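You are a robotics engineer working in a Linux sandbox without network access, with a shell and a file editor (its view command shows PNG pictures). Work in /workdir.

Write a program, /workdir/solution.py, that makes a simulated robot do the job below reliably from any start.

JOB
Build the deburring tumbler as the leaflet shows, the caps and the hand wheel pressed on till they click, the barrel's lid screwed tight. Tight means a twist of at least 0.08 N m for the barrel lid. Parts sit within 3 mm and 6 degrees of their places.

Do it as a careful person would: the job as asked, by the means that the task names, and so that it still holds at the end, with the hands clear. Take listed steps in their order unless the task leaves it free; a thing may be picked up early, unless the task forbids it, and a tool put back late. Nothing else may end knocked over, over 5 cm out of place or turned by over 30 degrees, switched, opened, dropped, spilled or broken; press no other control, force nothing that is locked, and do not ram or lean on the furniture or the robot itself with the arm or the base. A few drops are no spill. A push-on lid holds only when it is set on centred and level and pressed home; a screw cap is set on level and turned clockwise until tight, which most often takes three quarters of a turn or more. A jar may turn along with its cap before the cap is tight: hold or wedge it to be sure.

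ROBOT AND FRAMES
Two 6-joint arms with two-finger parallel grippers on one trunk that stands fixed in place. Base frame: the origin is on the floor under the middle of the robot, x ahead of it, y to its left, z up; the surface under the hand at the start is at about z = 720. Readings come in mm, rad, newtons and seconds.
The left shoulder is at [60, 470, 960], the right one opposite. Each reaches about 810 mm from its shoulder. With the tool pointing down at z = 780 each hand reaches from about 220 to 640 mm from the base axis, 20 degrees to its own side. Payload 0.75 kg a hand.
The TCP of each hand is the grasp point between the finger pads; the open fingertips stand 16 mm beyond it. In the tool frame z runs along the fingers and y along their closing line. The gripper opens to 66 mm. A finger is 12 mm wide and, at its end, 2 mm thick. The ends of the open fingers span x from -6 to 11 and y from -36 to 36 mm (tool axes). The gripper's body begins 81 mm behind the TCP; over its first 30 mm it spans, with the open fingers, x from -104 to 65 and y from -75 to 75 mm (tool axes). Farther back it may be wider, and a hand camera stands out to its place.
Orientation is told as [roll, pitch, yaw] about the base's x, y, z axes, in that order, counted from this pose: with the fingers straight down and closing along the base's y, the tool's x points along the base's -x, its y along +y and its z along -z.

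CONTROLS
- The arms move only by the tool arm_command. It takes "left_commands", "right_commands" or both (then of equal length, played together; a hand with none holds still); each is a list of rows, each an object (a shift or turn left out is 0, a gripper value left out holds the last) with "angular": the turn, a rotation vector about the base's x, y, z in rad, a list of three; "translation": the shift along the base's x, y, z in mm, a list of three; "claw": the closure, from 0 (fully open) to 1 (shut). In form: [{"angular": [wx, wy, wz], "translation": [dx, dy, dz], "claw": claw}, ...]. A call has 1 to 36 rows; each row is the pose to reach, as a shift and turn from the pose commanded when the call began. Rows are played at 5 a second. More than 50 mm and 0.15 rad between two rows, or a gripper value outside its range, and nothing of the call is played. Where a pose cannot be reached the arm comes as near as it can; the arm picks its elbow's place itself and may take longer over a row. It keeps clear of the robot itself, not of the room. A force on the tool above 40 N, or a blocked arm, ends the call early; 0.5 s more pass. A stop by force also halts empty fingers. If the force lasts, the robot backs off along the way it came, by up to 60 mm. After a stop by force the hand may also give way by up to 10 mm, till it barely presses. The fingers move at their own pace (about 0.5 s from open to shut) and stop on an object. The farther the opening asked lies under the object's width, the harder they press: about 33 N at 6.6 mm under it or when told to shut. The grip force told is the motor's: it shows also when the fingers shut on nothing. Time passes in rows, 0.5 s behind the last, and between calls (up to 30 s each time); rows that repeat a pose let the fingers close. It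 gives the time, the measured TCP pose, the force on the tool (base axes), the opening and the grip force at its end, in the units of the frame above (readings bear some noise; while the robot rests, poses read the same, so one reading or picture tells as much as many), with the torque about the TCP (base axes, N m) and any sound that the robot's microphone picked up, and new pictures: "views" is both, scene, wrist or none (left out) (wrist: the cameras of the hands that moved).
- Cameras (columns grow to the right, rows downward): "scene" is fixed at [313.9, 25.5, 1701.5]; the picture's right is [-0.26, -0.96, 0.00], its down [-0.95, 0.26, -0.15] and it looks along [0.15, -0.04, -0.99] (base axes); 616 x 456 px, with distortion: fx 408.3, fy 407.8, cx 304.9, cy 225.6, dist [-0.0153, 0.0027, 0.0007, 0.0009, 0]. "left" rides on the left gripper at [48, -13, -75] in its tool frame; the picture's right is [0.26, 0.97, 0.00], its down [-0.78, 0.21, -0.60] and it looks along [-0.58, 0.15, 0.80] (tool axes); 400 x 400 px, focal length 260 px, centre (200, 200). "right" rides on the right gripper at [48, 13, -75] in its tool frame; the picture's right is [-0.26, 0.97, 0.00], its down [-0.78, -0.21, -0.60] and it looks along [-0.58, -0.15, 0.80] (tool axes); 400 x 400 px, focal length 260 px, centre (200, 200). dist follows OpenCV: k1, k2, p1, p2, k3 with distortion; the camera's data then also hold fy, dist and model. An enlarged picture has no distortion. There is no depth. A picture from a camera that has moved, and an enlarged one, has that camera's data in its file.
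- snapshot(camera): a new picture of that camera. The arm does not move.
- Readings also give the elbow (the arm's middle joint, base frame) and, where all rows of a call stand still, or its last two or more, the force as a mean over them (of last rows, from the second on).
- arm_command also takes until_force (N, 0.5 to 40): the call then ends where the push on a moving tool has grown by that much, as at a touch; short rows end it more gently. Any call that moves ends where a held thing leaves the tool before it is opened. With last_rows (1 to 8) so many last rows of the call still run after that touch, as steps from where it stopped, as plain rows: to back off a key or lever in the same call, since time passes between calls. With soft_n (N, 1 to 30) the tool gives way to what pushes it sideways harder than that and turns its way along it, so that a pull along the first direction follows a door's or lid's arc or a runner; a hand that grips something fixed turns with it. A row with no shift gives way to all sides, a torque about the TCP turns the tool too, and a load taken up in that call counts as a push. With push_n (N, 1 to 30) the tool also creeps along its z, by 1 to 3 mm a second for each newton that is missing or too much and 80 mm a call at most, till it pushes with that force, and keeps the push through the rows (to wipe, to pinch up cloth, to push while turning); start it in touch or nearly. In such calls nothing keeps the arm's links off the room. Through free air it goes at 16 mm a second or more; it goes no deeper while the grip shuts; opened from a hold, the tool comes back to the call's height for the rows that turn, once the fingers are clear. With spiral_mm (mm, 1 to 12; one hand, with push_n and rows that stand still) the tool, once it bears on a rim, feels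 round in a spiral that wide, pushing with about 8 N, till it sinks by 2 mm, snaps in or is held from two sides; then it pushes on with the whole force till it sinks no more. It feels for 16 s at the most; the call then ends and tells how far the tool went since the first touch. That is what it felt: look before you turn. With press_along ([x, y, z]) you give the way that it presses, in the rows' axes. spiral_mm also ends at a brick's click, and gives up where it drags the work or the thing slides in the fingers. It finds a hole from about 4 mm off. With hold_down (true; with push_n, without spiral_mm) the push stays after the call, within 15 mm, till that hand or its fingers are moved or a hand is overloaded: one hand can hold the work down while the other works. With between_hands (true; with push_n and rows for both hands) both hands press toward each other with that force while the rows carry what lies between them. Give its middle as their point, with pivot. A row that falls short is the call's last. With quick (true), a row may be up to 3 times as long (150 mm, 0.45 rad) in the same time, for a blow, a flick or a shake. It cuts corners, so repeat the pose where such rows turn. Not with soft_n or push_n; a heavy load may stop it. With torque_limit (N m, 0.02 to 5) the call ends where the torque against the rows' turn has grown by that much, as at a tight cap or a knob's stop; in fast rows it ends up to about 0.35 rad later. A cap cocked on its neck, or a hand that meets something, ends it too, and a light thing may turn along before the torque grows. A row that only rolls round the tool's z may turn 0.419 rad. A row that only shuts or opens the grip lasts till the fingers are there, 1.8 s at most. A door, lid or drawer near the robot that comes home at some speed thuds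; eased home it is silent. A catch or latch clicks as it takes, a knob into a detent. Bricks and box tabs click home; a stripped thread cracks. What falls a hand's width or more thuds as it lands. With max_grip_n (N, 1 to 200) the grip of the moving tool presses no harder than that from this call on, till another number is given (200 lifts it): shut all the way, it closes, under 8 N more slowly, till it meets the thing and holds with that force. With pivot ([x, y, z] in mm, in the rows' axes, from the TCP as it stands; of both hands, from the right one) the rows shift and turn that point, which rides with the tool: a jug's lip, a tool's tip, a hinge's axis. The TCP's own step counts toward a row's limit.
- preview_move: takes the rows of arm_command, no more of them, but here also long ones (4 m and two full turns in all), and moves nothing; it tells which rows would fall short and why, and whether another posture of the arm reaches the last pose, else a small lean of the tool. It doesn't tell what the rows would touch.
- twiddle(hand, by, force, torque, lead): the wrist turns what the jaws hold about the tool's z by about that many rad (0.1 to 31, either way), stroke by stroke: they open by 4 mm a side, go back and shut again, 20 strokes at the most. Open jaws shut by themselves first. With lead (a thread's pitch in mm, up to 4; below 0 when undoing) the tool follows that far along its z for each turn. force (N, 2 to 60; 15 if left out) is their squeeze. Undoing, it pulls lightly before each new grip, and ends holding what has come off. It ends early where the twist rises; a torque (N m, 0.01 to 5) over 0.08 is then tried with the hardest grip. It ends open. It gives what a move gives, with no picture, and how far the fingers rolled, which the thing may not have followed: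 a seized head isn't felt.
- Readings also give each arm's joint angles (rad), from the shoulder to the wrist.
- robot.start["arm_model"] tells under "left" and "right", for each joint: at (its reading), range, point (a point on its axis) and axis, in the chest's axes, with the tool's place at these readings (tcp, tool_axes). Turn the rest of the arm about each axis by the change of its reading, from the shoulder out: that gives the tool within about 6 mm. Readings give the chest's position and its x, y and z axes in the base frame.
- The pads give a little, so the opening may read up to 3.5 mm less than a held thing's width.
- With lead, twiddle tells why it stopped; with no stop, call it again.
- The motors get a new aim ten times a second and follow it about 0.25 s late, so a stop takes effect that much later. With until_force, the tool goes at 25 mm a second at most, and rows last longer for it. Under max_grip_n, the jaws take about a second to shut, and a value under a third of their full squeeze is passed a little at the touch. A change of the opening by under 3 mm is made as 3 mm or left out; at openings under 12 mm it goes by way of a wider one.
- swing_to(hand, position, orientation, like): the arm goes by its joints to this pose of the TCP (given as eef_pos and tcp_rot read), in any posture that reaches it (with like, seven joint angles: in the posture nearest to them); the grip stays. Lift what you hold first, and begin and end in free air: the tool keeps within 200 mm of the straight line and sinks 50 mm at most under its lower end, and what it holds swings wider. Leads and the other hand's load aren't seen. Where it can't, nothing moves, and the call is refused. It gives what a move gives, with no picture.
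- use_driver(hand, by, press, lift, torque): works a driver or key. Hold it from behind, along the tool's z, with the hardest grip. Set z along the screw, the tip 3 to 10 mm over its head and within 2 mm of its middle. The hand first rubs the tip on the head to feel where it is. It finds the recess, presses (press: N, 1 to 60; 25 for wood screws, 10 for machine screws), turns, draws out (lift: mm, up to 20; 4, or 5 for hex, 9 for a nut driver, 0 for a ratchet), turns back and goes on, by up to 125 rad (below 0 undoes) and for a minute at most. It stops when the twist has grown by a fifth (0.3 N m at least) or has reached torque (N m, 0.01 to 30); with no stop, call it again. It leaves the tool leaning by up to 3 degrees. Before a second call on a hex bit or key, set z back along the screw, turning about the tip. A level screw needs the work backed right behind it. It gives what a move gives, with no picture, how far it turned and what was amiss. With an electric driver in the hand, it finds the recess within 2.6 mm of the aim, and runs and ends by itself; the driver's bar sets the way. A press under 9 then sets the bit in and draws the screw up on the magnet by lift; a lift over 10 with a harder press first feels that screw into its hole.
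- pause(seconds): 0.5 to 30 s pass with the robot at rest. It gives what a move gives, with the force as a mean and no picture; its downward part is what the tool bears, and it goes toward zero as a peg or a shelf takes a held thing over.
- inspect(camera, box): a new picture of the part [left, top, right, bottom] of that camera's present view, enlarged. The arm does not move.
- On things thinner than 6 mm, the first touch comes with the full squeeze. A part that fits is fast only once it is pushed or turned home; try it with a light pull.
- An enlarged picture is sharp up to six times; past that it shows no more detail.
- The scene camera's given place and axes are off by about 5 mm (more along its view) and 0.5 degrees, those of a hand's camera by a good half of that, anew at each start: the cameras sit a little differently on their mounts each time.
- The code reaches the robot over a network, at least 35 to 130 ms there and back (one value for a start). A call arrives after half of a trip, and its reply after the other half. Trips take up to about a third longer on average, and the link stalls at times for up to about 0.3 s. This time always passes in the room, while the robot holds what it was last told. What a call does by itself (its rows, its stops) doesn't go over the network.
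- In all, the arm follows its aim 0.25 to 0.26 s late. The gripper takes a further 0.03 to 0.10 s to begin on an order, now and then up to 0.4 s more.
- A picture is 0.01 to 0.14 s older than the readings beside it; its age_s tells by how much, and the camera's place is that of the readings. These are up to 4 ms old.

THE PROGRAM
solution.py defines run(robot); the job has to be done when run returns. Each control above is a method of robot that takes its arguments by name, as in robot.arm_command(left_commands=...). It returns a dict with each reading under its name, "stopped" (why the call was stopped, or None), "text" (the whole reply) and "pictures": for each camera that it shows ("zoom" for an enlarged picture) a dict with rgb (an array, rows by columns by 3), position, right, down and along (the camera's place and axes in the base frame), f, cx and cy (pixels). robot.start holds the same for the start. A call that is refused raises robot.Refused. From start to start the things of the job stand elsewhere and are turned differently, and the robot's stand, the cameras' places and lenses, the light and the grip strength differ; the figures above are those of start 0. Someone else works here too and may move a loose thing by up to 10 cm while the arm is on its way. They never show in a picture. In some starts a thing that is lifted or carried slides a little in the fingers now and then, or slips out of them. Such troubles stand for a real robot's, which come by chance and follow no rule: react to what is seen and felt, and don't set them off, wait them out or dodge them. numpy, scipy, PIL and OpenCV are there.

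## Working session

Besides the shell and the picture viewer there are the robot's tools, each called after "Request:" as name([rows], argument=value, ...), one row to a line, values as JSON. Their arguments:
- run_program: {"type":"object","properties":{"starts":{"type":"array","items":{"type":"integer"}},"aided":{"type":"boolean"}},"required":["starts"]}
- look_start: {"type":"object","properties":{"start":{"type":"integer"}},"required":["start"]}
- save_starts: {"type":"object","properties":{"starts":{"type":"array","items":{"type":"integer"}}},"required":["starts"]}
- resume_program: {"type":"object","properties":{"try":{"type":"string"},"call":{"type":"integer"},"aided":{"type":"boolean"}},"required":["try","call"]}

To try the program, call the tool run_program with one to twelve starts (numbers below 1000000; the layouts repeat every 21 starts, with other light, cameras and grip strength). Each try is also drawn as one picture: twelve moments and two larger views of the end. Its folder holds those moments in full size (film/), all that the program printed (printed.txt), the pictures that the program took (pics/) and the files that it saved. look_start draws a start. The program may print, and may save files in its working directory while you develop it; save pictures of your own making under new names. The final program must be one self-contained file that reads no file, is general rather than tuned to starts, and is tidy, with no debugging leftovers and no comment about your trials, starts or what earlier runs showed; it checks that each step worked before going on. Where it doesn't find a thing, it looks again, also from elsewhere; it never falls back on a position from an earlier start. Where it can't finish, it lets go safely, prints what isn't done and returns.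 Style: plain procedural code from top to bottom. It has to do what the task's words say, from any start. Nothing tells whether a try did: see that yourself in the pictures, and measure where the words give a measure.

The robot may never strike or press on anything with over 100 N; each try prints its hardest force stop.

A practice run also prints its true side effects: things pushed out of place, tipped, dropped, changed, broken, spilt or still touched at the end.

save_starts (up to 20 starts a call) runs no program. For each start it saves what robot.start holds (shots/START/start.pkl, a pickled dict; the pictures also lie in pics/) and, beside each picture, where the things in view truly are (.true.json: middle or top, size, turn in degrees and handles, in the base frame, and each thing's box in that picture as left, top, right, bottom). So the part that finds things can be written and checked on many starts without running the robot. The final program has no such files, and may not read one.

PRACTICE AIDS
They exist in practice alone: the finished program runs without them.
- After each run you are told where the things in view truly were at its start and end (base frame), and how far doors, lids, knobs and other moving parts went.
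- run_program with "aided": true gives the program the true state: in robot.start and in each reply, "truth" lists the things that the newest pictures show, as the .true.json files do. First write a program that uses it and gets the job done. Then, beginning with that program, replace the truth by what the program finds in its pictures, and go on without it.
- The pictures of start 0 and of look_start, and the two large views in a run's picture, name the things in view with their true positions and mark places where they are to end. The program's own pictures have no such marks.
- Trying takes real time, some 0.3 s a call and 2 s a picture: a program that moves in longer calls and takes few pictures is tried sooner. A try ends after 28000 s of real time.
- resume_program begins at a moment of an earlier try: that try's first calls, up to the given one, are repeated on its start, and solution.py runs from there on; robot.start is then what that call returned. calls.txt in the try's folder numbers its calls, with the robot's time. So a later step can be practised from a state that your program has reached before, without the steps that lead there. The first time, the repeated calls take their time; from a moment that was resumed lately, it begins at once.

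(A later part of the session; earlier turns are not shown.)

```bash
cd /workdir; for d in 036_start9 036_start6; do grep "twist\|height" runs/$d/dev.txt | awk '/height/{printf "\n%s %.2f z%s:",$1,($2=="final"?$4:$3),$NF} /twist/{printf " %.2f/%.2f=%.2f",$3,$4,($3-$4)/2}'; echo; done
```

```text
[646] 89.65 z1.13]: 0.08/-0.11=0.09 0.15/-0.13=0.14 0.14/-0.08=0.11
[654] 89.37 z1.46]: 0.06/0.03=0.01 0.14/0.03=0.05 0.16/-0.02=0.09
[662] 88.91 z2.34]: 0.11/-0.05=0.08 0.14/-0.00=0.07 0.24/-0.02=0.13
[670] 88.58 z]: 0.10/-0.08=0.09 0.21/-0.06=0.14 0.20/-0.01=0.11
[678] 88.30 z1.73]: 0.15/-0.04=0.09 0.16/0.01=0.08 0.23/0.01=0.11
[686] 87.95 z2.07]: 0.10/-0.04=0.07 0.22/-0.06=0.14 0.21/0.06=0.07
[694] 87.58 z1.74]: 0.08/-0.01=0.04 0.12/0.06=0.03 0.21/0.02=0.09
[702] 87.22 z]: 0.08/-0.06=0.07 0.17/-0.04=0.10 0.23/-0.06=0.15
[710] 86.84 z1.97]: 0.11/-0.06=0.09 0.15/0.06=0.04 0.20/0.02=0.09
[718] 86.45 z1.61]: 0.08/0.02=0.03 0.16/-0.02=0.09 0.23/-0.02=0.12
[726] 86.05 z1.66]: 0.05/-0.03=0.04 0.10/0.07=0.02 0.19/0.02=0.09
[734] 85.60 z1.84]: 0.08/-0.01=0.04 0.16/0.01=0.08 0.23/-0.06=0.15
[742] 85.34 z1.56]: 0.18/-0.18=0.18 0.60/-0.33=0.46
[749] 85.21 z85.21132869874222:

[742] 87.34 z3.48]: 0.11/-0.12=0.11 0.17/-0.11=0.14 0.23/-0.06=0.14
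[750] 87.92 z2.75]: 0.09/-0.01=0.05 0.18/-0.01=0.09 0.20/-0.01=0.11
[758] 87.99 z]: 0.11/-0.04=0.07 0.09/-0.00=0.05 0.15/-0.06=0.11
[766] 87.87 z4.99]: 0.11/-0.14=0.12 0.15/-0.09=0.12 0.19/-0.11=0.15
[774] 87.61 z4.45]: 0.08/-0.06=0.07 0.08/0.02=0.03 0.21/-0.03=0.12
[782] 87.29 z6.86]: 0.09/-0.09=0.09 0.13/-0.04=0.08 0.22/-0.07=0.14
[790] 87.05 z9.02]: 0.09/-0.11=0.10 0.16/-0.08=0.12 0.18/-0.08=0.13
[798] 86.66 z9.52]: 0.06/-0.16=0.11 0.16/-0.13=0.15 0.20/-0.16=0.18
[806] 86.30 z10.35]: 0.11/-0.09=0.10 0.18/-0.16=0.17 0.20/-0.11=0.15
[814] 85.99 z10.64]: 0.06/-0.13=0.10 0.11/-0.08=0.09 0.16/-0.09=0.12
[822] 85.67 z10.48]: 0.08/-0.20=0.14 0.18/-0.18=0.18 0.24/-0.19=0.22
[830] 85.30 z10.86]: 0.05/-0.10=0.07 0.15/-0.19=0.17 0.32/-0.25=0.29
[838] 84.87 z10.46]: 0.19/-0.21=0.20 0.31/-0.33=0.32 0.38/-0.31=0.35
[846] 84.58 z12.65]: 0.50/-0.42=0.46
[852] 84.51 z84.51344928757673:
```

```bash
cd /workdir && ls -la src dev tools exp && wc src/*
```

```text
dev:
total 52
drwxr-xr-x  3 agent agent 4096 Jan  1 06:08 .
drwxr-xr-x 12 agent agent 4096 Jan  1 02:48 ..
drwxr-xr-x  2 agent agent 4096 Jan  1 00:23 __pycache__
-rw-r--r--  1 agent agent 5380 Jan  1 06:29 dev.py
-rw-r--r--  1 agent agent 1883 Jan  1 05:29 fake.py
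-rw-r--r--  1 agent agent 1162 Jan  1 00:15 kin.py
-rw-r--r--  1 agent agent 1908 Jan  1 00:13 lib0.py
-rw-r--r--  1 agent agent  810 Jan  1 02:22 load.py
-rw-r--r--  1 agent agent  250 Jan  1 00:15 pics.py
-rw-r--r--  1 agent agent  833 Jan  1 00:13 rec.py
-rw-r--r--  1 agent agent 1415 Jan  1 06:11 replay.py
-rw-r--r--  1 agent agent 2142 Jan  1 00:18 vis0.py

exp:
total 72
drwxr-xr-x  2 agent agent 4096 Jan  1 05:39 .
drwxr-xr-x 12 agent agent 4096 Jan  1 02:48 ..
-rw-r--r--  1 agent agent  533 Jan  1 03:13 common.py
-rw-r--r--  1 agent agent  796 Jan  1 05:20 d1.py
-rw-r--r--  1 agent agent 2869 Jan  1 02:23 e1.py
-rw-r--r--  1 agent agent 1132 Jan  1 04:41 e10.py
-rw-r--r--  1 agent agent 1088 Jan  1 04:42 e11.py
-rw-r--r--  1 agent agent 1108 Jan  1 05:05 e12.py
-rw-r--r--  1 agent agent 1602 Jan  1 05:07 e13.py
-rw-r--r--  1 agent agent 1787 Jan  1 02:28 e2.py
-rw-r--r--  1 agent agent 2206 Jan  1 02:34 e3.py
-rw-r--r--  1 agent agent  399 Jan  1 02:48 e4.py
-rw-r--r--  1 agent agent 1492 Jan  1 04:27 e5.py
-rw-r--r--  1 agent agent 1053 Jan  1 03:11 e6.py
-rw-r--r--  1 agent agent  774 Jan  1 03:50 e7.py
-rw-r--r--  1 agent agent  600 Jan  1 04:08 e8.py
-rw-r--r--  1 agent agent 1103 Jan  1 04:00 e9.py
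-rw-r--r--  1 agent agent  305 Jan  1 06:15 full.py

src:
total 124
drwxr-xr-x  2 agent agent  4096 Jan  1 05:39 .
drwxr-xr-x 12 agent agent  4096 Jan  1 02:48 ..
-rw-r--r--  1 agent agent  2021 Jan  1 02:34 a_math.py
-rw-r--r--  1 agent agent  7832 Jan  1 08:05 b_shapes.py
-rw-r--r--  1 agent agent 11484 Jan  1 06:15 c_vision.py
-rw-r--r--  1 agent agent  4085 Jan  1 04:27 d_arms.py
-rw-r--r--  1 agent agent  9687 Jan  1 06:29 e_world.py
-rw-r--r--  1 agent agent  8468 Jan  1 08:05 f_motion.py
-rw-r--r--  1 agent agent  4778 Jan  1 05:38 g_room.py
-rw-r--r--  1 agent agent 11380 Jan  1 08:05 h_planning.py
-rw-r--r--  1 agent agent  7246 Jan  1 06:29 i_handling.py
-rw-r--r--  1 agent agent 13154 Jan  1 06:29 j_fitting.py
-rw-r--r--  1 agent agent 10253 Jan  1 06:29 k_finding.py
-rw-r--r--  1 agent agent  7147 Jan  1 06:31 l_job.py

tools:
total 152
drwxr-xr-x  2 agent agent 4096 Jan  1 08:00 .
drwxr-xr-x 12 agent agent 4096 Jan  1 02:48 ..
-rw-r--r--  1 agent agent 2322 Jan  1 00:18 basefit.py
-rw-r--r--  1 agent agent  283 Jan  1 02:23 build.py
-rw-r--r--  1 agent agent 1805 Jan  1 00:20 calib0.py
-rw-r--r--  1 agent agent 1118 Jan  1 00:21 calib1.py
-rw-r--r--  1 agent agent  913 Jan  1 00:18 colstat.py
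-rw-r--r--  1 agent agent 1497 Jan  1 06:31 det.py
-rw-r--r--  1 agent agent 2594 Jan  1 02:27 dims.py
-rw-r--r--  1 agent agent  311 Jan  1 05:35 ed.py
-rw-r--r--  1 agent agent 1671 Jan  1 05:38 feas.py
-rw-r--r--  1 agent agent 1337 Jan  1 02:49 feas2.py
-rw-r--r--  1 agent agent 1785 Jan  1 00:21 fing.py
-rw-r--r--  1 agent agent 3371 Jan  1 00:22 fing2.py
-rw-r--r--  1 agent agent  422 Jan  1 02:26 hand.py
-rw-r--r--  1 agent agent 1763 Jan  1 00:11 lay.py
-rwxr-xr-x  1 agent agent  214 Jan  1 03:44 log.sh
-rw-r--r--  1 agent agent  794 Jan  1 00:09 mont.py
-rw-r--r--  1 agent agent  542 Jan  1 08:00 ov.py
-rw-r--r--  1 agent agent  248 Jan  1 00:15 rect.py
-rw-r--r--  1 agent agent  838 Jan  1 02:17 rect2.py
-rw-r--r--  1 agent agent 1884 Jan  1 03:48 slack2.py
-rw-r--r--  1 agent agent 2189 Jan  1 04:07 slack3.py
-rw-r--r--  1 agent agent 1606 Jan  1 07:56 slides.py
-rw-r--r--  1 agent agent 2400 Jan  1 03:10 stiff.py
-rwxr-xr-x  1 agent agent  456 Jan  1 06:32 sum.sh
-rw-r--r--  1 agent agent  706 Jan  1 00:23 sys2.py
-rw-r--r--  1 agent agent  946 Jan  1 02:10 sys3.py
-rw-r--r--  1 agent agent 1700 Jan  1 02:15 sys4.py
-rw-r--r--  1 agent agent  766 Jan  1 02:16 sys5.py
-rw-r--r--  1 agent agent 1274 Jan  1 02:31 sys6.py
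-rw-r--r--  1 agent agent 1102 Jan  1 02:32 sys7.py
-rw-r--r--  1 agent agent 1089 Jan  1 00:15 sysid.py
-rw-r--r--  1 agent agent  567 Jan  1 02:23 t1.py
-rw-r--r--  1 agent agent  647 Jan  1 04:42 t2.py
-rw-r--r--  1 agent agent 1120 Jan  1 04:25 t3.py
-rw-r--r--  1 agent agent  585 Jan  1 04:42 t4.py
-rw-r--r--  1 agent agent  819 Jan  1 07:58 tr.py
   86   259  2021 src/a_math.py
  143  1086  7832 src/b_shapes.py
  220  1487 11484 src/c_vision.py
   88   518  4085 src/d_arms.py
  230  1128  9687 src/e_world.py
  185  1031  8468 src/f_motion.py
  106   599  4778 src/g_room.py
  233  1595 11380 src/h_planning.py
  178   873  7246 src/i_handling.py
  293  1673 13154 src/j_fitting.py
  184  1288 10253 src/k_finding.py
  163   847  7147 src/l_job.py
 2109 12384 97535 total
```

```bash
cd /workdir && cat src/a_math.py src/b_shapes.py
```

```text
"""Builds the deburring tumbler in the order of its leaflet.

Lengths are in mm and angles in rad.  A pose is a 4 x 4 matrix in the robot's base frame.
"""
from functools import lru_cache
from types import SimpleNamespace

import cv2
import numpy as np
from scipy.optimize import least_squares
from scipy.spatial import ConvexHull
from scipy.spatial.transform import Rotation

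S = SimpleNamespace()
HANDS = ("left", "right")
X, Y, Z = np.eye(3)
DEG = np.pi / 180


class Trouble(Exception):
    """A step did not work out."""


# ---------------------------------------------------------------- poses

def turn(vector):
    return cv2.Rodrigues(np.array(vector, float))[0]


def turn_vector(matrix):
    return Rotation.from_matrix(matrix).as_rotvec()


def pose(position=(0, 0, 0), rotation=np.eye(3)):
    result = np.eye(4)
    result[:3, :3] = rotation
    result[:3, 3] = position
    return result


def inverse(a):
    return pose(-a[:3, :3].T @ a[:3, 3], a[:3, :3].T)


def apply(a, points):
    return np.asarray(points, float) @ a[:3, :3].T + a[:3, 3]


def unit(vector):
    return vector / (np.linalg.norm(vector, axis=-1, keepdims=True) + 1e-12)


def norm(vector):
    return float(np.linalg.norm(vector))


def wrap(angle, period=2 * np.pi):
    return (angle + period / 2) % period - period / 2


def angle_between(a, b):
    return float(np.arccos(np.clip(unit(a) @ unit(b), -1, 1)))


def turn_onto(a, b):
    """The smallest rotation that takes direction a to direction b."""
    return turn(unit(np.cross(a, b)) * angle_between(a, b))


def heading(vector):
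    return float(np.arctan2(vector[1], vector[0]))


def nudged(a, step):
    """Pose a, shifted and turned about its own origin; the step is in base axes."""
    return pose(a[:3, 3] + step[:3], turn(step[3:]) @ a[:3, :3])


def difference(a, b):
    """The step that takes pose b to pose a."""
    return np.r_[a[:3, 3] - b[:3, 3], turn_vector(a[:3, :3] @ b[:3, :3].T)]


def shifted(a, shift):
    return pose(a[:3, 3] + shift, a[:3, :3])

# ---------------------------------------------------------------- shapes
# A shape has points on its edges (position, tangent, the normals of both faces, weight), round
# walls about its z axis, and convex solids that hide what lies behind them.

STEP = 1.5


def line(a, b, first, second, weight=1.0, trim=0.8):
    a, b = np.array(a, float), np.array(b, float)
    length = norm(b - a)
    along = np.linspace(trim, length - trim, max(2, int((length - 2 * trim) / STEP) + 1))
    rest = np.r_[unit(b - a), first, second, weight]
    return np.c_[a + along[:, None] * unit(b - a), np.tile(rest, (len(along), 1))]


def rectangle(centre, half_x, half_y, face, outward=1, weight=1.0, trim=0.8):
    corners = np.array(centre) + np.array([[-1, -1, 0], [1, -1, 0], [1, 1, 0], [-1, 1, 0]]) * [half_x, half_y, 0]
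    return np.vstack([line(corners[i], corners[(i + 1) % 4], face, outward * side, weight, trim)
                      for i, side in enumerate((-Y, X, Y, -X))])


def uprights(half_x, half_y, low, high, weight=1.0):
    return np.vstack([line([a * half_x, b * half_y, low], [a * half_x, b * half_y, high], a * X, b * Y, weight)
                      for a in (-1, 1) for b in (-1, 1)])


def circle(radius, height, first, second, weight=1.0):
    """The faces' normals are given as (outward, upward)."""
    angles = np.linspace(0, 2 * np.pi, int(2 * np.pi * radius / STEP), endpoint=False)
    out = np.c_[np.cos(angles), np.sin(angles), 0 * angles]
    return np.c_[out * radius + height * Z, np.cross(Z, out), unit(out * first[0] + Z * first[1]),
                 unit(out * second[0] + Z * second[1]), weight + 0 * angles]


def corners(low, high):
    return np.array([[x, y, z] for x in (low[0], high[0]) for y in (low[1], high[1]) for z in (low[2], high[2])], float)


def drum(radius, low, high):
    angles = np.arange(16) * np.pi / 8
    return np.array([[radius * np.cos(a), radius * np.sin(a), z] for a in angles for z in (low, high)])


def tray(outer, inner, floor, top):
    """The floor and the four walls of an open box, from its half sizes."""
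    (x, y), (u, v) = outer, inner
    return [corners([-x, -y, 0], [x, y, floor])] + [corners([a, b, 0], [c, d, top]) for a, b, c, d in (
        (-x, -y, -u, y), (u, -y, x, y), (-x, -y, x, -v), (-x, v, x, y))]


def make_shape(edges, bodies, tubes=(), tint=None, crease=0.7, rough=0.13):
    solids = [np.unique(np.round(ConvexHull(body).equations, 6), axis=0) for body in bodies]
    points = np.vstack(bodies)
    middle = (points.min(0) + points.max(0)) / 2
    return SimpleNamespace(edges=np.vstack(edges) if edges else np.zeros((0, 13)), solids=solids, bodies=bodies,
                           tubes=tubes, tint=tint, crease=crease, rough=rough, middle=middle,
                           radius=np.linalg.norm(points - middle, axis=1).max())


def disc(radius, low, high, weight=1.0):
    """Both rims of a round body."""
    return np.vstack([circle(radius, low, (1, 0), (0, -1), weight), circle(radius, high, (1, 0), (0, 1), weight)])


def block_shape(slot=4.6, floor=33.5):
    edges = [uprights(7.95, 11.95, 0, 46), rectangle([0, 0, 0], 7.95, 11.95, -Z)]
    for side in (-1, 1):
        edges.append(rectangle([0, side * (11.95 + slot) / 2, 45.95], 7.95, (11.95 - slot) / 2, Z))
        edges += [line([end * 7.95, side * slot, floor + slot], [end * 7.95, side * slot, 46], end * X, -side * Y, 0.6)
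                  for end in (-1, 1)]
    return make_shape(edges, [corners([-8, -12, 0], [8, 12, floor]), corners([-8, -12, 0], [8, -slot, 46]),
                              corners([-8, slot, 0], [8, 12, 46])], tint="pale", crease=0.5)


def cap_shape(length=10.85, width=14.85, leg=12.25, lip=6.4):
    edges = [rectangle([0, 0, 11.9], length, width, Z), uprights(length, width, 0, 11.9, 0.7)]
    for side in (-1, 1):
        edges += [line([-length, side * width, 0], [length, side * width, 0], side * Y, -Z),
                  line([side * length, -leg, lip], [side * length, leg, lip], side * X, -Z, 0.6)]
        edges += [line([end * length, side * leg, 0], [end * length, side * leg, lip], end * X, -side * Y, 0.6)
                  for end in (-1, 1)]
    return make_shape(edges, [corners([-11, -15, lip], [11, 15, 12]), corners([-11, -15, 0], [11, -leg, 12]),
                              corners([-11, leg, 0], [11, 15, 12])], tint="orange")


def roller_shape(end):
    """The axis is z, from the short end to the end given."""
    parts = [(9, -46, 46), (12.5, -49, -46), (12.5, 46, 49), (5, -63.3, 63.3), (4, -81, end)]
    edges = [disc(12.5, -49, -46), disc(12.5, 46, 49), disc(5, -63.3, 63.3), disc(4, -81, end, 2.5)]
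    tubes = [(9, -46, 46, 0.5), (5, -63.3, -49, 0.4), (5, 49, 63.3, 0.4), (4, -81, -63.3, 0.4), (4, 63.3, end, 0.4)]
    return make_shape(edges, [drum(*part) for part in parts], tubes)


def barrel_shape(wall=82.0, shoulder=85.0, flat=25.0, neck=13.0, top=96.6):
    edges = [circle(28, 0.5, (1, 0), (0, -1)), circle(28, wall, (1, 0), (0.7, 0.7)),
             circle(flat, shoulder, (0.7, 0.7), (0, 1), 0.6), circle(neck, top, (1, 0), (0, 1))]
    return make_shape(edges, [np.vstack([drum(28, 0, wall), drum(flat, 0, shoulder)]), drum(neck, shoulder, top)],
                      [(28, 1, wall, 1.0), (neck, shoulder, top, 1.0)], "yellow", 0.5)


def wheel_shape(rim=19.4, hub=8.0, under=6.0):
    return make_shape([disc(rim, under, 17.9), circle(hub, 0, (1, 0), (0, -1))], [drum(20, under, 18), drum(hub, 0, under)],
                      [(rim, under, 18, 1.0), (hub, 0, under, 1.0)], "black", 0.3, 0.4)


def lid_shape(rim=16.45, top=13.9):
    return make_shape([disc(rim, 0, top)], [drum(16.5, 0, 14)], [(rim, 0, top, 1.0)], "black", 0.4)


def pan_shape(length=51.3, width=28.4, top=19.4):
    edges = [rectangle([0, 0, top], length, width, Z, trim=4), rectangle([0, 0, 0.5], length, width, -Z, weight=0.3, trim=4)]
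    return make_shape(edges, tray((length, width), (length - 3, width - 3), 1.5, top), crease=0.1)


@lru_cache(maxsize=None)
def finger_shape(width):
    """Both fingers in the tool's frame."""
    edges, bodies = [], []
    for side in (-1, 1):
        spots = np.array([[-1.3, 0, 16], [9.17, 0.31, 16], [-24.3, 6.22, -50], [17.81, 21.99, -30], [9.17, 0, 16],
                          [-1.3, 0.5, 16], [-12, 22, -30], [32, 6, -46], [20, 26, -50], [-14, 26, -50]])
        spots[:, 1] = side * (spots[:, 1] + width / 2 + 0.14)
        bodies.append(spots)
        edges += [line(spots[0], spots[4], -side * Y, Z), line(spots[0], spots[2], -side * Y, -X),
                  line(spots[1], spots[3], X, side * Y)]
    return make_shape(edges, bodies)


HAND = make_shape([], [corners([-22, -60, -73], [24, 60, -50]), corners([-24, -76, -97], [26, 76, -73]),
                       corners([-106, -26, -137], [-24, 26, -95]), corners([47, -22, -93], [66, 22, -71]),
                       corners([-32, -30, -220], [28, 30, -97])])
SOCKETS = [(-72.0, 21.0), (-72.0, -21.0), (72.0, 21.0), (72.0, -21.0)]
BASE = make_shape(
    [rectangle([0, 0, 20], 87.9, 55.9, Z), rectangle([0, 0, 0], 88, 56, -Z, weight=0.3), uprights(87.9, 55.9, 0, 20),
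     rectangle([0, 0, 20], 52.7, 29.7, Z, -1, trim=4)]
    + [rectangle([x, y, 20], 8.55, 12.55, Z, -1, trim=1.5) for x, y in SOCKETS],
    tray((88, 56), (52.7, 29.7), 10, 20), tint="blue")
REST = make_shape([], [corners([x - 5, -45, 0], [x + 5, 45, 22]) for x in (-57, 57)] + [corners([-62, -45, 0], [62, 45, 3])])
TRUNK = make_shape([], [corners([-150, -560, -400], [177, 560, -130])])
LEAFLET = make_shape([], [np.array([[x, y, z] for x in (-210, 210) for y, z in ((0, 0), (150, 265), (193, 0))], float)])
SHAPES = {"base": BASE, "pan": pan_shape(), "block": block_shape(), "drive": roller_shape(103),
          "idle": roller_shape(81), "cap": cap_shape(), "wheel": wheel_shape(), "barrel": barrel_shape(),
          "lid": lid_shape()}
```

```bash
cd /workdir && cat src/c_vision.py src/d_arms.py src/e_world.py
```

```text
# ---------------------------------------------------------------- pictures

WOOD = np.array([1.26, 1.0, 0.69])
BLURS = (1.0, 2.0, 4.0)


def make_view(picture, camera):
    """A picture with the pose of its camera; the colour cast is taken out."""
    image = picture["rgb"].astype(np.float32)
    focal, centre = float(picture["f"]), np.array([picture["cx"], picture["cy"]], float)
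    if picture.get("dist") is not None:
        lens = np.array([[focal, 0, centre[0]], [0, picture.get("fy", focal), centre[1]], [0, 0, 1]])
        plain = np.array([[focal, 0, centre[0]], [0, focal, centre[1]], [0, 0, 1]])
        image = cv2.undistort(image, lens, np.array(picture["dist"], float), None, plain)
    axes = Rotation.from_matrix(np.c_[picture["right"], picture["down"], picture["along"]]).as_matrix()
    return SimpleNamespace(image=image * S.balance[camera], focal=focal, centre=centre, camera=camera, maps={},
                           place=pose(picture["position"], axes))


def project(view, points):
    local = apply(inverse(view.place), points)
    return local[..., :2] / np.maximum(local[..., 2:], 1.0) * view.focal + view.centre


def rays(view, pixels):
    pixels = np.asarray(pixels, float)
    local = np.concatenate([(pixels - view.centre) / view.focal, np.ones(pixels.shape[:-1] + (1,))], -1)
    return local @ view.place[:3, :3].T


def on_level(view, pixels, height):
    along = rays(view, pixels)
    return view.place[:3, 3] + along * (height - view.place[2, 3]) / along[..., 2:]


def in_frame(view, pixels, margin=4):
    size = np.array(view.image.shape[1::-1])
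    return np.all((pixels > margin) & (pixels < size - 1 - margin), axis=-1)


def lookup(image, pixels):
    grid = pixels.reshape(pixels.shape[0], -1, 2).astype(np.float32)
    values = cv2.remap(image, grid, None, cv2.INTER_LINEAR, borderMode=cv2.BORDER_CONSTANT)
    return values.reshape(pixels.shape[:-1] + image.shape[2:])


def ramp(value, low, high):
    return np.clip((value - low) / (high - low), 0, 1)


def likeness(view, tint):
    """How much each pixel has the colour of a part, or of the table, from 0 to 1."""
    if tint not in view.maps:
        r, g, b = cv2.split(cv2.GaussianBlur(view.image, (0, 0), 1.0) + 4)
        warm, reddish, yellowish = (r - b) / (r + b), (r - g) / (r + g), (g - b) / (g + b)
        neutral = ramp(warm, 0.23, 0.15) * ramp(warm, -0.2, -0.1) * ramp(reddish, -0.1, -0.05)
        if tint == "blue":
            result = ramp(warm, -0.08, -0.2)
        elif tint == "orange":
            result = ramp(reddish, 0.17, 0.26) * ramp(yellowish, 0.12, 0.22)
        elif tint == "red":
            result = ramp(reddish, 0.16, 0.26) * ramp(yellowish, 0.2, 0.1)
        elif tint == "yellow":
            result = ramp(yellowish, 0.3, 0.42) * ramp(reddish, 0.19, 0.14)
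        elif tint == "black":
            result = neutral * ramp(np.maximum(r, g) / np.percentile(r, 80), 0.62, 0.42)
        elif tint == "pale":
            result = neutral * ramp(g / np.percentile(g, 70), 0.35, 0.6)
        elif tint == "grey":
            result = neutral
        else:
            result = ramp(abs(yellowish - 0.2), 0.13, 0.09) * ramp(abs(reddish - 0.13), 0.1, 0.07)
        view.maps[tint] = result.astype(np.float32)
    return view.maps[tint]


def edge_map(view, blur):
    """Strength and direction of the edges at one scale, as a vector of twice the edge's angle."""
    if blur not in view.maps:
        smooth = cv2.GaussianBlur(view.image, (0, 0), blur)
        level = cv2.GaussianBlur(view.image.mean(2), (0, 0), 3 + blur) + 25
        gx = cv2.Sobel(smooth, cv2.CV_32F, 1, 0) / level[..., None] * (blur + 0.6) / 8
        gy = cv2.Sobel(smooth, cv2.CV_32F, 0, 1) / level[..., None] * (blur + 0.6) / 8
        xx, xy, yy = (gx * gx).sum(2), (gx * gy).sum(2), (gy * gy).sum(2)
        total = xx + yy
        scale = 1 / (np.sqrt(total) + 1e-6) / (np.sqrt(total) + 0.12)
        view.maps[blur] = np.dstack([(xx - yy) * scale, 2 * xy * scale]).astype(np.float32)
    return view.maps[blur]


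# ---------------------------------------------------------------- matching a shape to a picture

def hidden(eye, points, blockers, margin):
    """Which points lie behind one of the (shape, pose) pairs."""
    result = np.zeros(len(points), bool)
    for shape, place in blockers:
        back = inverse(place)
        start, ends = apply(back, eye), apply(back, points)
        for planes in shape.solids:
            a = planes[:, :3] @ start + planes[:, 3] - margin
            b = ends @ planes[:, :3].T + planes[:, 3] - margin
            cut = a / np.where(abs(a - b) < 1e-9, 1e-9, a - b)
            enter = np.where((a > 0) & (b <= 0), cut, 0).max(1)
            leave = np.where((a <= 0) & (b > 0), cut, 1).min(1)
            result |= (enter < leave) & ~((a > 0) & (b > 0)).any(1)
    return result


def visible_edges(view, shape, place, blockers, margin=4):
    """Points on the edges in sight: position, tangent, way into the part (base axes) and weight."""
    eye = apply(inverse(place), view.place[:3, 3])
    rows = [shape.edges]
    for radius, low, high, weight in shape.tubes:
        spread = np.arccos(min(1.0, radius / max(np.hypot(eye[0], eye[1]), 1e-6)))
        for side in (-1, 1):
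            angle = heading(eye) + side * spread
            out = np.array([np.cos(angle), np.sin(angle), 0])
            rows.append(line(out * radius + low * Z, out * radius + high * Z, unit(eye), out, weight))
    rows = np.vstack(rows)
    to_eye = unit(eye - rows[:, :3])
    first, second = (rows[:, 6:9] * to_eye).sum(1), (rows[:, 9:12] * to_eye).sum(1)
    inward = -np.where((first < second)[:, None], rows[:, 6:9], rows[:, 9:12])
    weight = rows[:, 12] * np.where(np.minimum(first, second) > 0.05, shape.crease, 1.0)
    weight = weight * np.linalg.norm(np.cross(rows[:, 3:6], to_eye), axis=1)
    points = apply(place, rows[:, :3])
    keep = (np.maximum(first, second) > 0.08) & (weight > 0.05) & in_frame(view, project(view, points), margin)
    keep &= (points - view.place[:3, 3]) @ view.place[:3, 2] > 20
    keep[keep] = ~hidden(view.place[:3, 3], points[keep], [(shape, place)], -0.35)
    keep[keep] = ~hidden(view.place[:3, 3], points[keep], blockers, 0.6)
    rotation = place[:3, :3].T
    return points[keep], rows[keep, 3:6] @ rotation, inward[keep] @ rotation, weight[keep]


def edge_geometry(view, points, tangents, inward, pivot):
    """Pixels, outward normals, pixels per mm, and how the pixels move with a step about the pivot."""
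    local = apply(inverse(view.place), points)
    scale = view.focal / local[:, 2]
    axes = view.place[:3, :3].T
    slope = (axes[None, :2] - (local[:, :2] / local[:, 2:])[:, :, None] * axes[2]) * scale[:, None, None]
    normals = unit(np.einsum("nij,nj->ni", slope, tangents))[:, ::-1] * [1, -1]
    normals *= np.where(np.einsum("ni,nij,nj->n", normals, slope, inward) > 0, -1, 1)[:, None]
    motion = np.concatenate([slope, np.cross((points - pivot)[:, None], slope)], axis=2)
    return local[:, :2] * scale[:, None] + view.centre, normals, scale, motion


def search(view, shape, place, covariance, blockers):
    """The likeliest step of the shape, from many trial steps drawn from its uncertainty."""
    points, tangents, inward, weight = visible_edges(view, shape, place, blockers, margin=-10)
    if len(points) < 8:
        return np.zeros(6)
    some = slice(None, None, len(points) // 140 + 1)
    pixels, normals, _, motion = edge_geometry(view, points[some], tangents[some], inward[some], place[:3, 3])
    weight = weight[some] / weight[some].sum()
    values, vectors = np.linalg.eigh(covariance)
    root = vectors * np.sqrt(np.maximum(values, 0))
    _, spread, ways = np.linalg.svd(np.einsum("ni,nij->nj", normals, motion) @ root * np.sqrt(weight)[:, None],
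                                    full_matrices=False)
    if spread[0] < 0.7:
        return np.zeros(6)
    root = root @ ways.T
    motion = (motion @ root).reshape(-1, 6).T
    doubled = np.c_[normals[:, 0] ** 2 - normals[:, 1] ** 2, 2 * normals[:, 0] * normals[:, 1]]
    random = np.random.default_rng(0)
    trials = random.normal(size=(int(np.clip(60 * spread[0] ** 1.5, 300, 4000)), 6)) * 1.25
    trials[0] = 0
    levels = [blur for blur in BLURS[::-1] if blur < max(spread[0] / 1.5, 1.5)]
    for blur, jitter in [(b, j) for b in levels for j in (1.2, 0.6)] + [(BLURS[0], 0)]:
        moved = pixels + (trials @ motion).reshape(len(trials), -1, 2)
        fit = np.maximum((lookup(edge_map(view, blur), moved) * doubled).sum(2), 0)
        if shape.tint:
            fit = (fit + 0.15) * (0.35 + 0.65 * lookup(likeness(view, shape.tint), moved - normals * (1.5 + blur)))
        score = fit @ weight - 0.006 * (trials ** 2).sum(1)
        best = trials[np.argsort(-score)[:25]]
        reach = np.minimum(jitter * blur / np.maximum(spread, 1e-6), 0.6)
        trials = np.vstack([best, np.repeat(best, 24, axis=0) + random.normal(size=(600, 6)) * reach * 0.7])
    return root @ best[0]


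def match(view, shape, place, covariance, blockers=()):
    """Fits a shape's edges.  Gives the step from place, the evidence as a matrix, and the share of edges found."""
    step = search(view, shape, place, covariance, blockers)
    prior = np.linalg.inv(covariance)
    smooth = cv2.GaussianBlur(view.image, (0, 0), 0.7)
    evidence, share, length = np.zeros((6, 6)), 0.0, 0.0
    for window in (2.0, 1.5, 1.2, 1.0):
        now = nudged(place, step)
        points, tangents, inward, weight = visible_edges(view, shape, now, blockers)
        if len(points) < 8:
            return np.zeros(6), np.zeros((6, 6)), 0.0, 0.0
        pixels, normals, scale, motion = edge_geometry(view, points, tangents, inward, now[:3, 3])
        motion = np.einsum("ni,nij->nj", normals, motion)
        offsets = np.arange(-8, 8.1, 0.5)
        across = pixels[:, None] + normals[:, None] * offsets[:, None]
        sideways = (normals[:, ::-1] * [1, -1])[:, None]
        profile = sum(lookup(smooth, across + sideways * k) for k in (-2, -1, 0, 1, 2)) / 5
        slope = np.linalg.norm(profile[:, 2:] - profile[:, :-2], axis=2)
        slope *= in_frame(view, across, 1)[:, 2:] & in_frame(view, across, 1)[:, :-2]
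        slope /= profile[:, 12:21].mean((1, 2))[:, None] + 25
        slope = np.maximum(slope - np.percentile(slope, 30, axis=1)[:, None], 0)
        offsets = offsets[1:-1]
        width = window * np.hypot(0.9, 1.7 * shape.rough * scale)[:, None]
        peak = (slope * np.exp(-0.5 * (offsets / width) ** 2)).argmax(1)
        found = offsets[peak]
        for _ in range(3):
            near = slope ** 2 * np.exp(-0.5 * ((offsets - found[:, None]) / 1.3) ** 2) + 1e-12
            found = (near * offsets).sum(1) / near.sum(1)
        strength = slope[np.arange(len(peak)), peak]
        sure = strength ** 2 / (strength ** 2 + 0.025 ** 2)
        noise = np.hypot(0.35, shape.rough * scale)
        change = np.zeros(6)
        for _ in range(4):
            miss = (found - motion @ change) / noise
            trust = weight * sure / (1 + (miss / (1.2 * window)) ** 2) ** 2 / noise ** 2 * STEP / 12
            evidence = motion.T @ (motion * trust[:, None])
            change = np.linalg.solve(evidence + prior, motion.T @ (trust * found) - prior @ step)
        step = difference(nudged(now, change), place)
        share = float((weight * sure * (abs(miss) < 2.5)).sum() / weight.sum())
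        length = float(weight.sum() * STEP)
    return step, evidence, share, length


# ---------------------------------------------------------------- the arms' geometry

JOINTS = [0, 1, 3, 4, 5, 6]
FLIP = np.diag([-1.0, 1.0, -1.0])


def chain(arm, joints):
    """The tool's pose, and each joint's axis and a point on it."""
    motion, axes, points = np.eye(4), np.empty((6, 3)), np.empty((6, 3))
    for i in range(6):
        axes[i], points[i] = motion[:3, :3] @ arm.axes[i], apply(motion, arm.points[i])
        rotation = turn(arm.axes[i] * joints[i])
        motion = motion @ pose(arm.points[i] - rotation @ arm.points[i], rotation)
    return motion @ arm.tool, axes, points


def forward(arm, joints):
    return chain(arm, joints)[0]


def jacobian(arm, joints, pivot=None):
    tool, axes, points = chain(arm, joints)
    return np.vstack([np.cross(axes, (tool[:3, 3] if pivot is None else pivot) - points).T, axes.T])


def make_arm(model, chest):
    at = np.array(model["at"])[JOINTS]
    axes = Rotation.from_matrix(np.array(model["tool_axes"]).T).as_matrix()
    arm = SimpleNamespace(axes=unit(np.array(model["axis"])[JOINTS]) @ chest[:3, :3].T,
                          points=apply(chest, np.array(model["point"])[JOINTS]), tool=chest @ pose(model["tcp"], axes),
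                          limits=np.array(model["range"])[JOINTS], joints=at, offsets=np.zeros(6),
                          aim=at, wish=at, bias=np.zeros(6), in_step=False)
    arm.tool, arm.axes, arm.points = chain(arm, -at)
    arm.shoulder = arm.points[1]
    arm.upper, arm.lower = arm.points[2] - arm.points[1], arm.points[4] - arm.points[2]
    arm.wrist = apply(inverse(arm.tool), arm.points[4])
    return arm


def refine(arm, target, joints, roll=None):
    """The joints near the given ones that bring the tool to the target.

    Where the wrist is nearly straight, the forearm stays near the given roll and the tool's axes give way.
    """
    weights = np.array([1, 1, 1, 30, 30, 30])
    keep = np.diag([0, 0, 0, 0 if roll is None else 3.0, 0, 0])
    for _ in range(12):
        slope = jacobian(arm, joints) * weights[:, None]
        miss = difference(target, forward(arm, joints)) * weights
        step = np.linalg.solve(slope.T @ slope + keep + 0.1 * np.eye(6), slope.T @ miss + keep @ ((roll or 0) - joints))
        joints = joints + step * min(1.0, 0.4 / (abs(step).max() + 1e-9))
        if abs(step).max() < 2e-5:
            break
    return joints


def posture(arm, target, near, reach, margin):
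    """Joints that bring the tool to the target with the elbow up, or None."""
    way = apply(target, arm.wrist) - arm.shoulder
    span, flat, upper, lower = norm(way), norm(way[:2]), norm(arm.upper), norm(arm.lower)
    if not 200 < span < min(reach, upper + lower):
        return None
    rise = np.arctan2(way[2], flat) + np.arccos((upper ** 2 + span ** 2 - lower ** 2) / (2 * upper * span))
    fall = np.arctan2(way[2] - upper * np.sin(rise), flat - upper * np.cos(rise))
    ahead = np.cross(arm.axes[1], Z)
    second = np.arctan2(arm.upper[2], arm.upper @ ahead) - rise
    third = wrap(np.arctan2(arm.lower[2], arm.lower @ ahead) - fall - second)
    joints = np.array([wrap(heading(way) - heading(ahead)) * arm.axes[0, 2], second, third, 0, 0, 0])
    tool, axes, _ = chain(arm, joints)
    frame = np.c_[axes[3], axes[4], np.cross(axes[3], axes[4])]
    m = frame.T @ target[:3, :3] @ tool[:3, :3].T @ frame
    roll, bend, spin = np.arctan2(m[1, 0], -m[2, 0]), np.arccos(np.clip(m[0, 0], -1, 1)), np.arctan2(m[0, 1], m[0, 2])
    if abs(wrap(roll - near[3])) > np.pi / 2:
        roll, bend, spin = wrap(roll + np.pi), -bend, wrap(spin + np.pi)
    joints[3:] = roll, bend, spin
    if np.any(joints - arm.offsets < arm.limits[:, 0] + margin) or np.any(joints - arm.offsets > arm.limits[:, 1] - margin):
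        return None
    return joints


def aimed(azimuth, tilt, spin=0.0):
    """The tool's axes: fingers down, swung outward by tilt, facing along azimuth, spun about the fingers."""
    return turn(Z * azimuth) @ turn(-Y * tilt) @ FLIP @ turn(Z * spin)


def bearing(hand, point):
    return heading(point - S.arms[hand].shoulder)

# ---------------------------------------------------------------- what is where
# Each thing has a pose relative to its parent: the table, the base, or a hand.  One Kalman filter holds
# the errors of all these poses (in each thing's own axes) and the offsets of the arms' joints.

def spread(shift, angle):
    return np.r_[np.broadcast_to(shift, 3), np.broadcast_to(angle, 3) * DEG]


def new_slot(sigma):
    start = len(S.covariance)
    S.covariance = np.pad(S.covariance, (0, 6))
    S.covariance[start:, start:] = np.diag(np.square(sigma))
    return slice(start, start + 6)


def settle(name, parent, local, sigma, shape=None):
    """Takes a thing to be at this pose in its parent, whatever was known before."""
    if name not in S.things:
        S.things[name] = SimpleNamespace(slot=new_slot(sigma), shape=shape)
    thing = S.things[name]
    thing.parent, thing.local = parent, local
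    S.covariance[thing.slot], S.covariance[:, thing.slot] = 0, 0
    loosen(name, sigma)


def loosen(name, sigma):
    slot = S.things[name].slot
    S.covariance[slot, slot] += np.diag(np.square(sigma))


def place(name):
    if name is None:
        return np.eye(4)
    if name in HANDS:
        return forward(S.arms[name], S.arms[name].joints + S.arms[name].offsets) @ S.things[name].local
    return place(S.things[name].parent) @ S.things[name].local


def middle(name):
    return apply(place(name), S.things[name].shape.middle)


def lever(frame, pivot):
    """Takes a step in a frame's own axes to a step about the pivot, in base axes."""
    rotation = frame[:3, :3]
    return np.block([[rotation, np.cross(rotation.T, pivot - frame[:3, 3]).T], [np.zeros((3, 3)), rotation]])


def sensitivity(name, pivot):
    """How a thing moves with each of the filter's unknowns."""
    result = np.zeros((6, len(S.covariance)))
    while name is not None:
        result[:, S.things[name].slot] = lever(place(name), pivot)
        if name in HANDS:
            arm = S.arms[name]
            result[:, arm.slot] = jacobian(arm, arm.joints + arm.offsets, pivot)
        name = S.things[name].parent
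    return result


def relative(name, other):
    pivot = place(name)[:3, 3]
    return sensitivity(name, pivot) - sensitivity(other, pivot)


def doubt(name, other):
    """The covariance of one thing's pose as seen from another."""
    slope = relative(name, other)
    return slope @ S.covariance @ slope.T


def learn(slope, evidence, pull):
    """Takes in a measurement of slope @ unknowns, given as an information matrix and vector."""
    cross = S.covariance @ slope.T
    gain = cross @ np.linalg.inv(np.eye(len(slope)) + evidence @ slope @ cross)
    change = gain @ pull
    S.covariance = S.covariance - gain @ evidence @ cross.T
    S.covariance = (S.covariance + S.covariance.T) / 2
    for thing in S.things.values():
        step = change[thing.slot]
        thing.local = thing.local @ pose(step[:3], turn(step[3:]))
    for arm in S.arms.values():
        arm.offsets = arm.offsets + change[arm.slot]


def rewrite(name, rows):
    """Makes a thing's errors the given combination of the present unknowns."""
    change = np.eye(len(S.covariance))
    change[S.things[name].slot] = rows
    S.covariance = change @ S.covariance @ change.T


def adopt(name, parent):
    """From now on the thing moves with this parent."""
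    now, thing = place(name), S.things[name]
    rewrite(name, np.linalg.solve(lever(now, now[:3, 3]), relative(name, parent)))
    thing.parent, thing.local = parent, inverse(place(parent)) @ now


def relabel(name, change):
    """Gives a thing other axes, as its symmetry allows."""
    thing = S.things[name]
    rows = np.zeros((6, len(S.covariance)))
    rows[:, thing.slot] = np.linalg.inv(lever(change, np.zeros(3)))
    rewrite(name, rows)
    thing.local = thing.local @ change


def take_readings(reply):
    S.sounds += [line for line in reply["text"].splitlines() if line.startswith("heard")]
    S.readings.update({key: value for key, value in reply.items() if key != "pictures"})
    for hand in HANDS:
        if hand + "_eef_pos" not in reply:
            continue
        arm, thing = S.arms[hand], S.things[hand]
        told = pose(reply[hand + "_eef_pos"], Rotation.from_euler("xyz", reply[hand + "_tcp_rot"]).as_matrix() @ FLIP)
        joints = np.array(reply[hand + "_joint angles"])[JOINTS]
        joints = refine(arm, told, joints, joints[3])
        kept = np.exp(-norm(joints - arm.joints) / 0.6)
        arm.joints, arm.told = joints, told
        rewrite(hand, np.eye(len(S.covariance))[thing.slot] * kept)
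        loosen(hand, FLEX * np.sqrt(1 - kept ** 2))
        thing.local = nudged(np.eye(4), difference(thing.local, np.eye(4)) * kept)
        if reply[hand + "_grip_width"] != arm.width:
            arm.width = reply[hand + "_grip_width"]
            S.things[hand + " fingers"].shape = finger_shape(arm.width)
    return reply


FLEX = spread(0.7, 0.25)


def set_up(robot):
    start = robot.start
    S.robot, S.readings, S.things, S.arms, S.covariance = robot, {}, {}, {}, np.zeros((0, 0))
    S.fitted, S.carried, S.calibrated, S.doubted, S.sounds, S.busy = {}, {}, set(), [], [], "right"
    S.balance = {camera: np.ones(3, np.float32) for camera in HANDS + ("scene",)}
    S.lenses = {camera: make_view(picture, camera) for camera, picture in start["pictures"].items()}
    chest = pose(start["chest position"], Rotation.from_matrix(np.array(start["chest axes"]).T).as_matrix())
    for hand in HANDS:
        arm = S.arms[hand] = make_arm(start["arm_model"][hand], chest)
        arm.slot, arm.width = new_slot(np.array([1.2, 1.5, 1.5, 2.8, 2.8, 2.8]) * DEG), None
        settle(hand, None, np.eye(4), FLEX, HAND)
        settle(hand + " fingers", hand, np.eye(4), np.zeros(6))
    take_readings(start)
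    for hand in HANDS:
        settle(hand + " camera", hand, inverse(S.arms[hand].told) @ S.lenses[hand].place, spread(3.0, 0.3))
    settle("trunk", None, chest, np.zeros(6), TRUNK)
    settle("scene camera", None, S.lenses["scene"].place, spread([5, 5, 10], 0.5))
    settle("table", None, pose([0, 0, TABLE]), spread([0, 0, 2], 0))
    settle("edge", "table", pose([0, -2000, 0]), np.zeros(6))


TABLE = 720.0


# ---------------------------------------------------------------- looking

def snapshot(camera):
    return make_view(take_readings(S.robot.snapshot(camera=camera))["pictures"][camera], camera)


def close_up(camera, points, border=8.0):
    """An enlarged picture that holds the points, with a border in mm."""
    lens = S.lenses[camera]
    lens.place = place(camera + " camera")
    pixels = project(lens, points)
    size = np.array(lens.image.shape[1::-1], float)
    extent = np.ptp(pixels, axis=0) + 2 * border * lens.focal / norm(np.mean(points, 0) - lens.place[:3, 3])
    box = size * np.clip((extent / size).max(), 1 / 6, 1)
    low = np.clip((pixels.min(0) + pixels.max(0) - box) / 2, 0, size - box)
    reply = S.robot.inspect(camera=camera, box=[int(value) for value in np.r_[low, low + box]])
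    return make_view(reply["pictures"]["zoom"], camera)


def in_the_way(view, name):
    """The other things that may hide part of this one."""
    eye, target, own = view.place[:3, 3], middle(name), S.things[name].shape.radius
    result = []
    for other, thing in S.things.items():
        if thing.shape and other not in (name, view.camera):
            along = np.clip((middle(other) - eye) @ unit(target - eye), 0, norm(target - eye))
            if norm(middle(other) - eye - along * unit(target - eye)) < own + thing.shape.radius:
                result.append((thing.shape, place(other)))
    return result


def observe(view, name, least=0.4, upsets=(np.zeros((6, 6)),)):
    """Fits a thing in a picture and learns from it.  Gives the share of its edges found, None if out of sight.

    The upsets are covariances of how the thing may have moved since it was last seen, the likeliest first.
    """
    view.place = place(view.camera + " camera")
    thing, now, slope = S.things[name], place(name), relative(name, view.camera + " camera")
    ray = middle(name) - view.place[:3, 3]
    errors = np.c_[np.diag(spread(0.08, 0.06 + 3 / thing.shape.radius)), np.r_[ray * 0.12 / thing.shape.radius, 0, 0, 0]]
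    errors = lever(pose(middle(name)), now[:3, 3]) @ errors
    floor, own, blockers = errors @ errors.T, lever(now, now[:3, 3]), in_the_way(view, name)
    fits = []
    for rank, upset in enumerate(upsets):
        prior = slope @ S.covariance @ slope.T + floor + own @ upset @ own.T
        step, evidence, share, length = match(view, thing.shape, now, prior, blockers)
        if length >= 15:
            fits.append((share - 0.06 * rank, share, step, evidence, prior, upset))
        elif rank == 0:
            return None
        if share > 0.88:
            break
    _, share, step, evidence, prior, upset = max(fits, key=lambda fit: fit[0])
    say("  fits", name, [round(fit[1], 2) for fit in fits]) if len(fits) > 1 else None
    if share >= least:
        S.covariance[thing.slot, thing.slot] += upset
        soften = np.linalg.inv(np.eye(6) + evidence @ floor)
        learn(slope, soften @ evidence, soften @ (evidence + np.linalg.inv(prior)) @ step)
    return share


def seen(view, name, least=0.45, upsets=(np.zeros((6, 6)),)):
    return (observe(view, name, least, upsets) or 0) >= least


def stirred(name, sigma):
    """The covariance of a move of a thing about its middle, by this much in the robot's axes."""
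    root = np.linalg.solve(lever(place(name), middle(name)), np.diag(sigma))
    return root @ root.T


def stir(name, sigma):
    S.covariance[S.things[name].slot, S.things[name].slot] += stirred(name, sigma)
```

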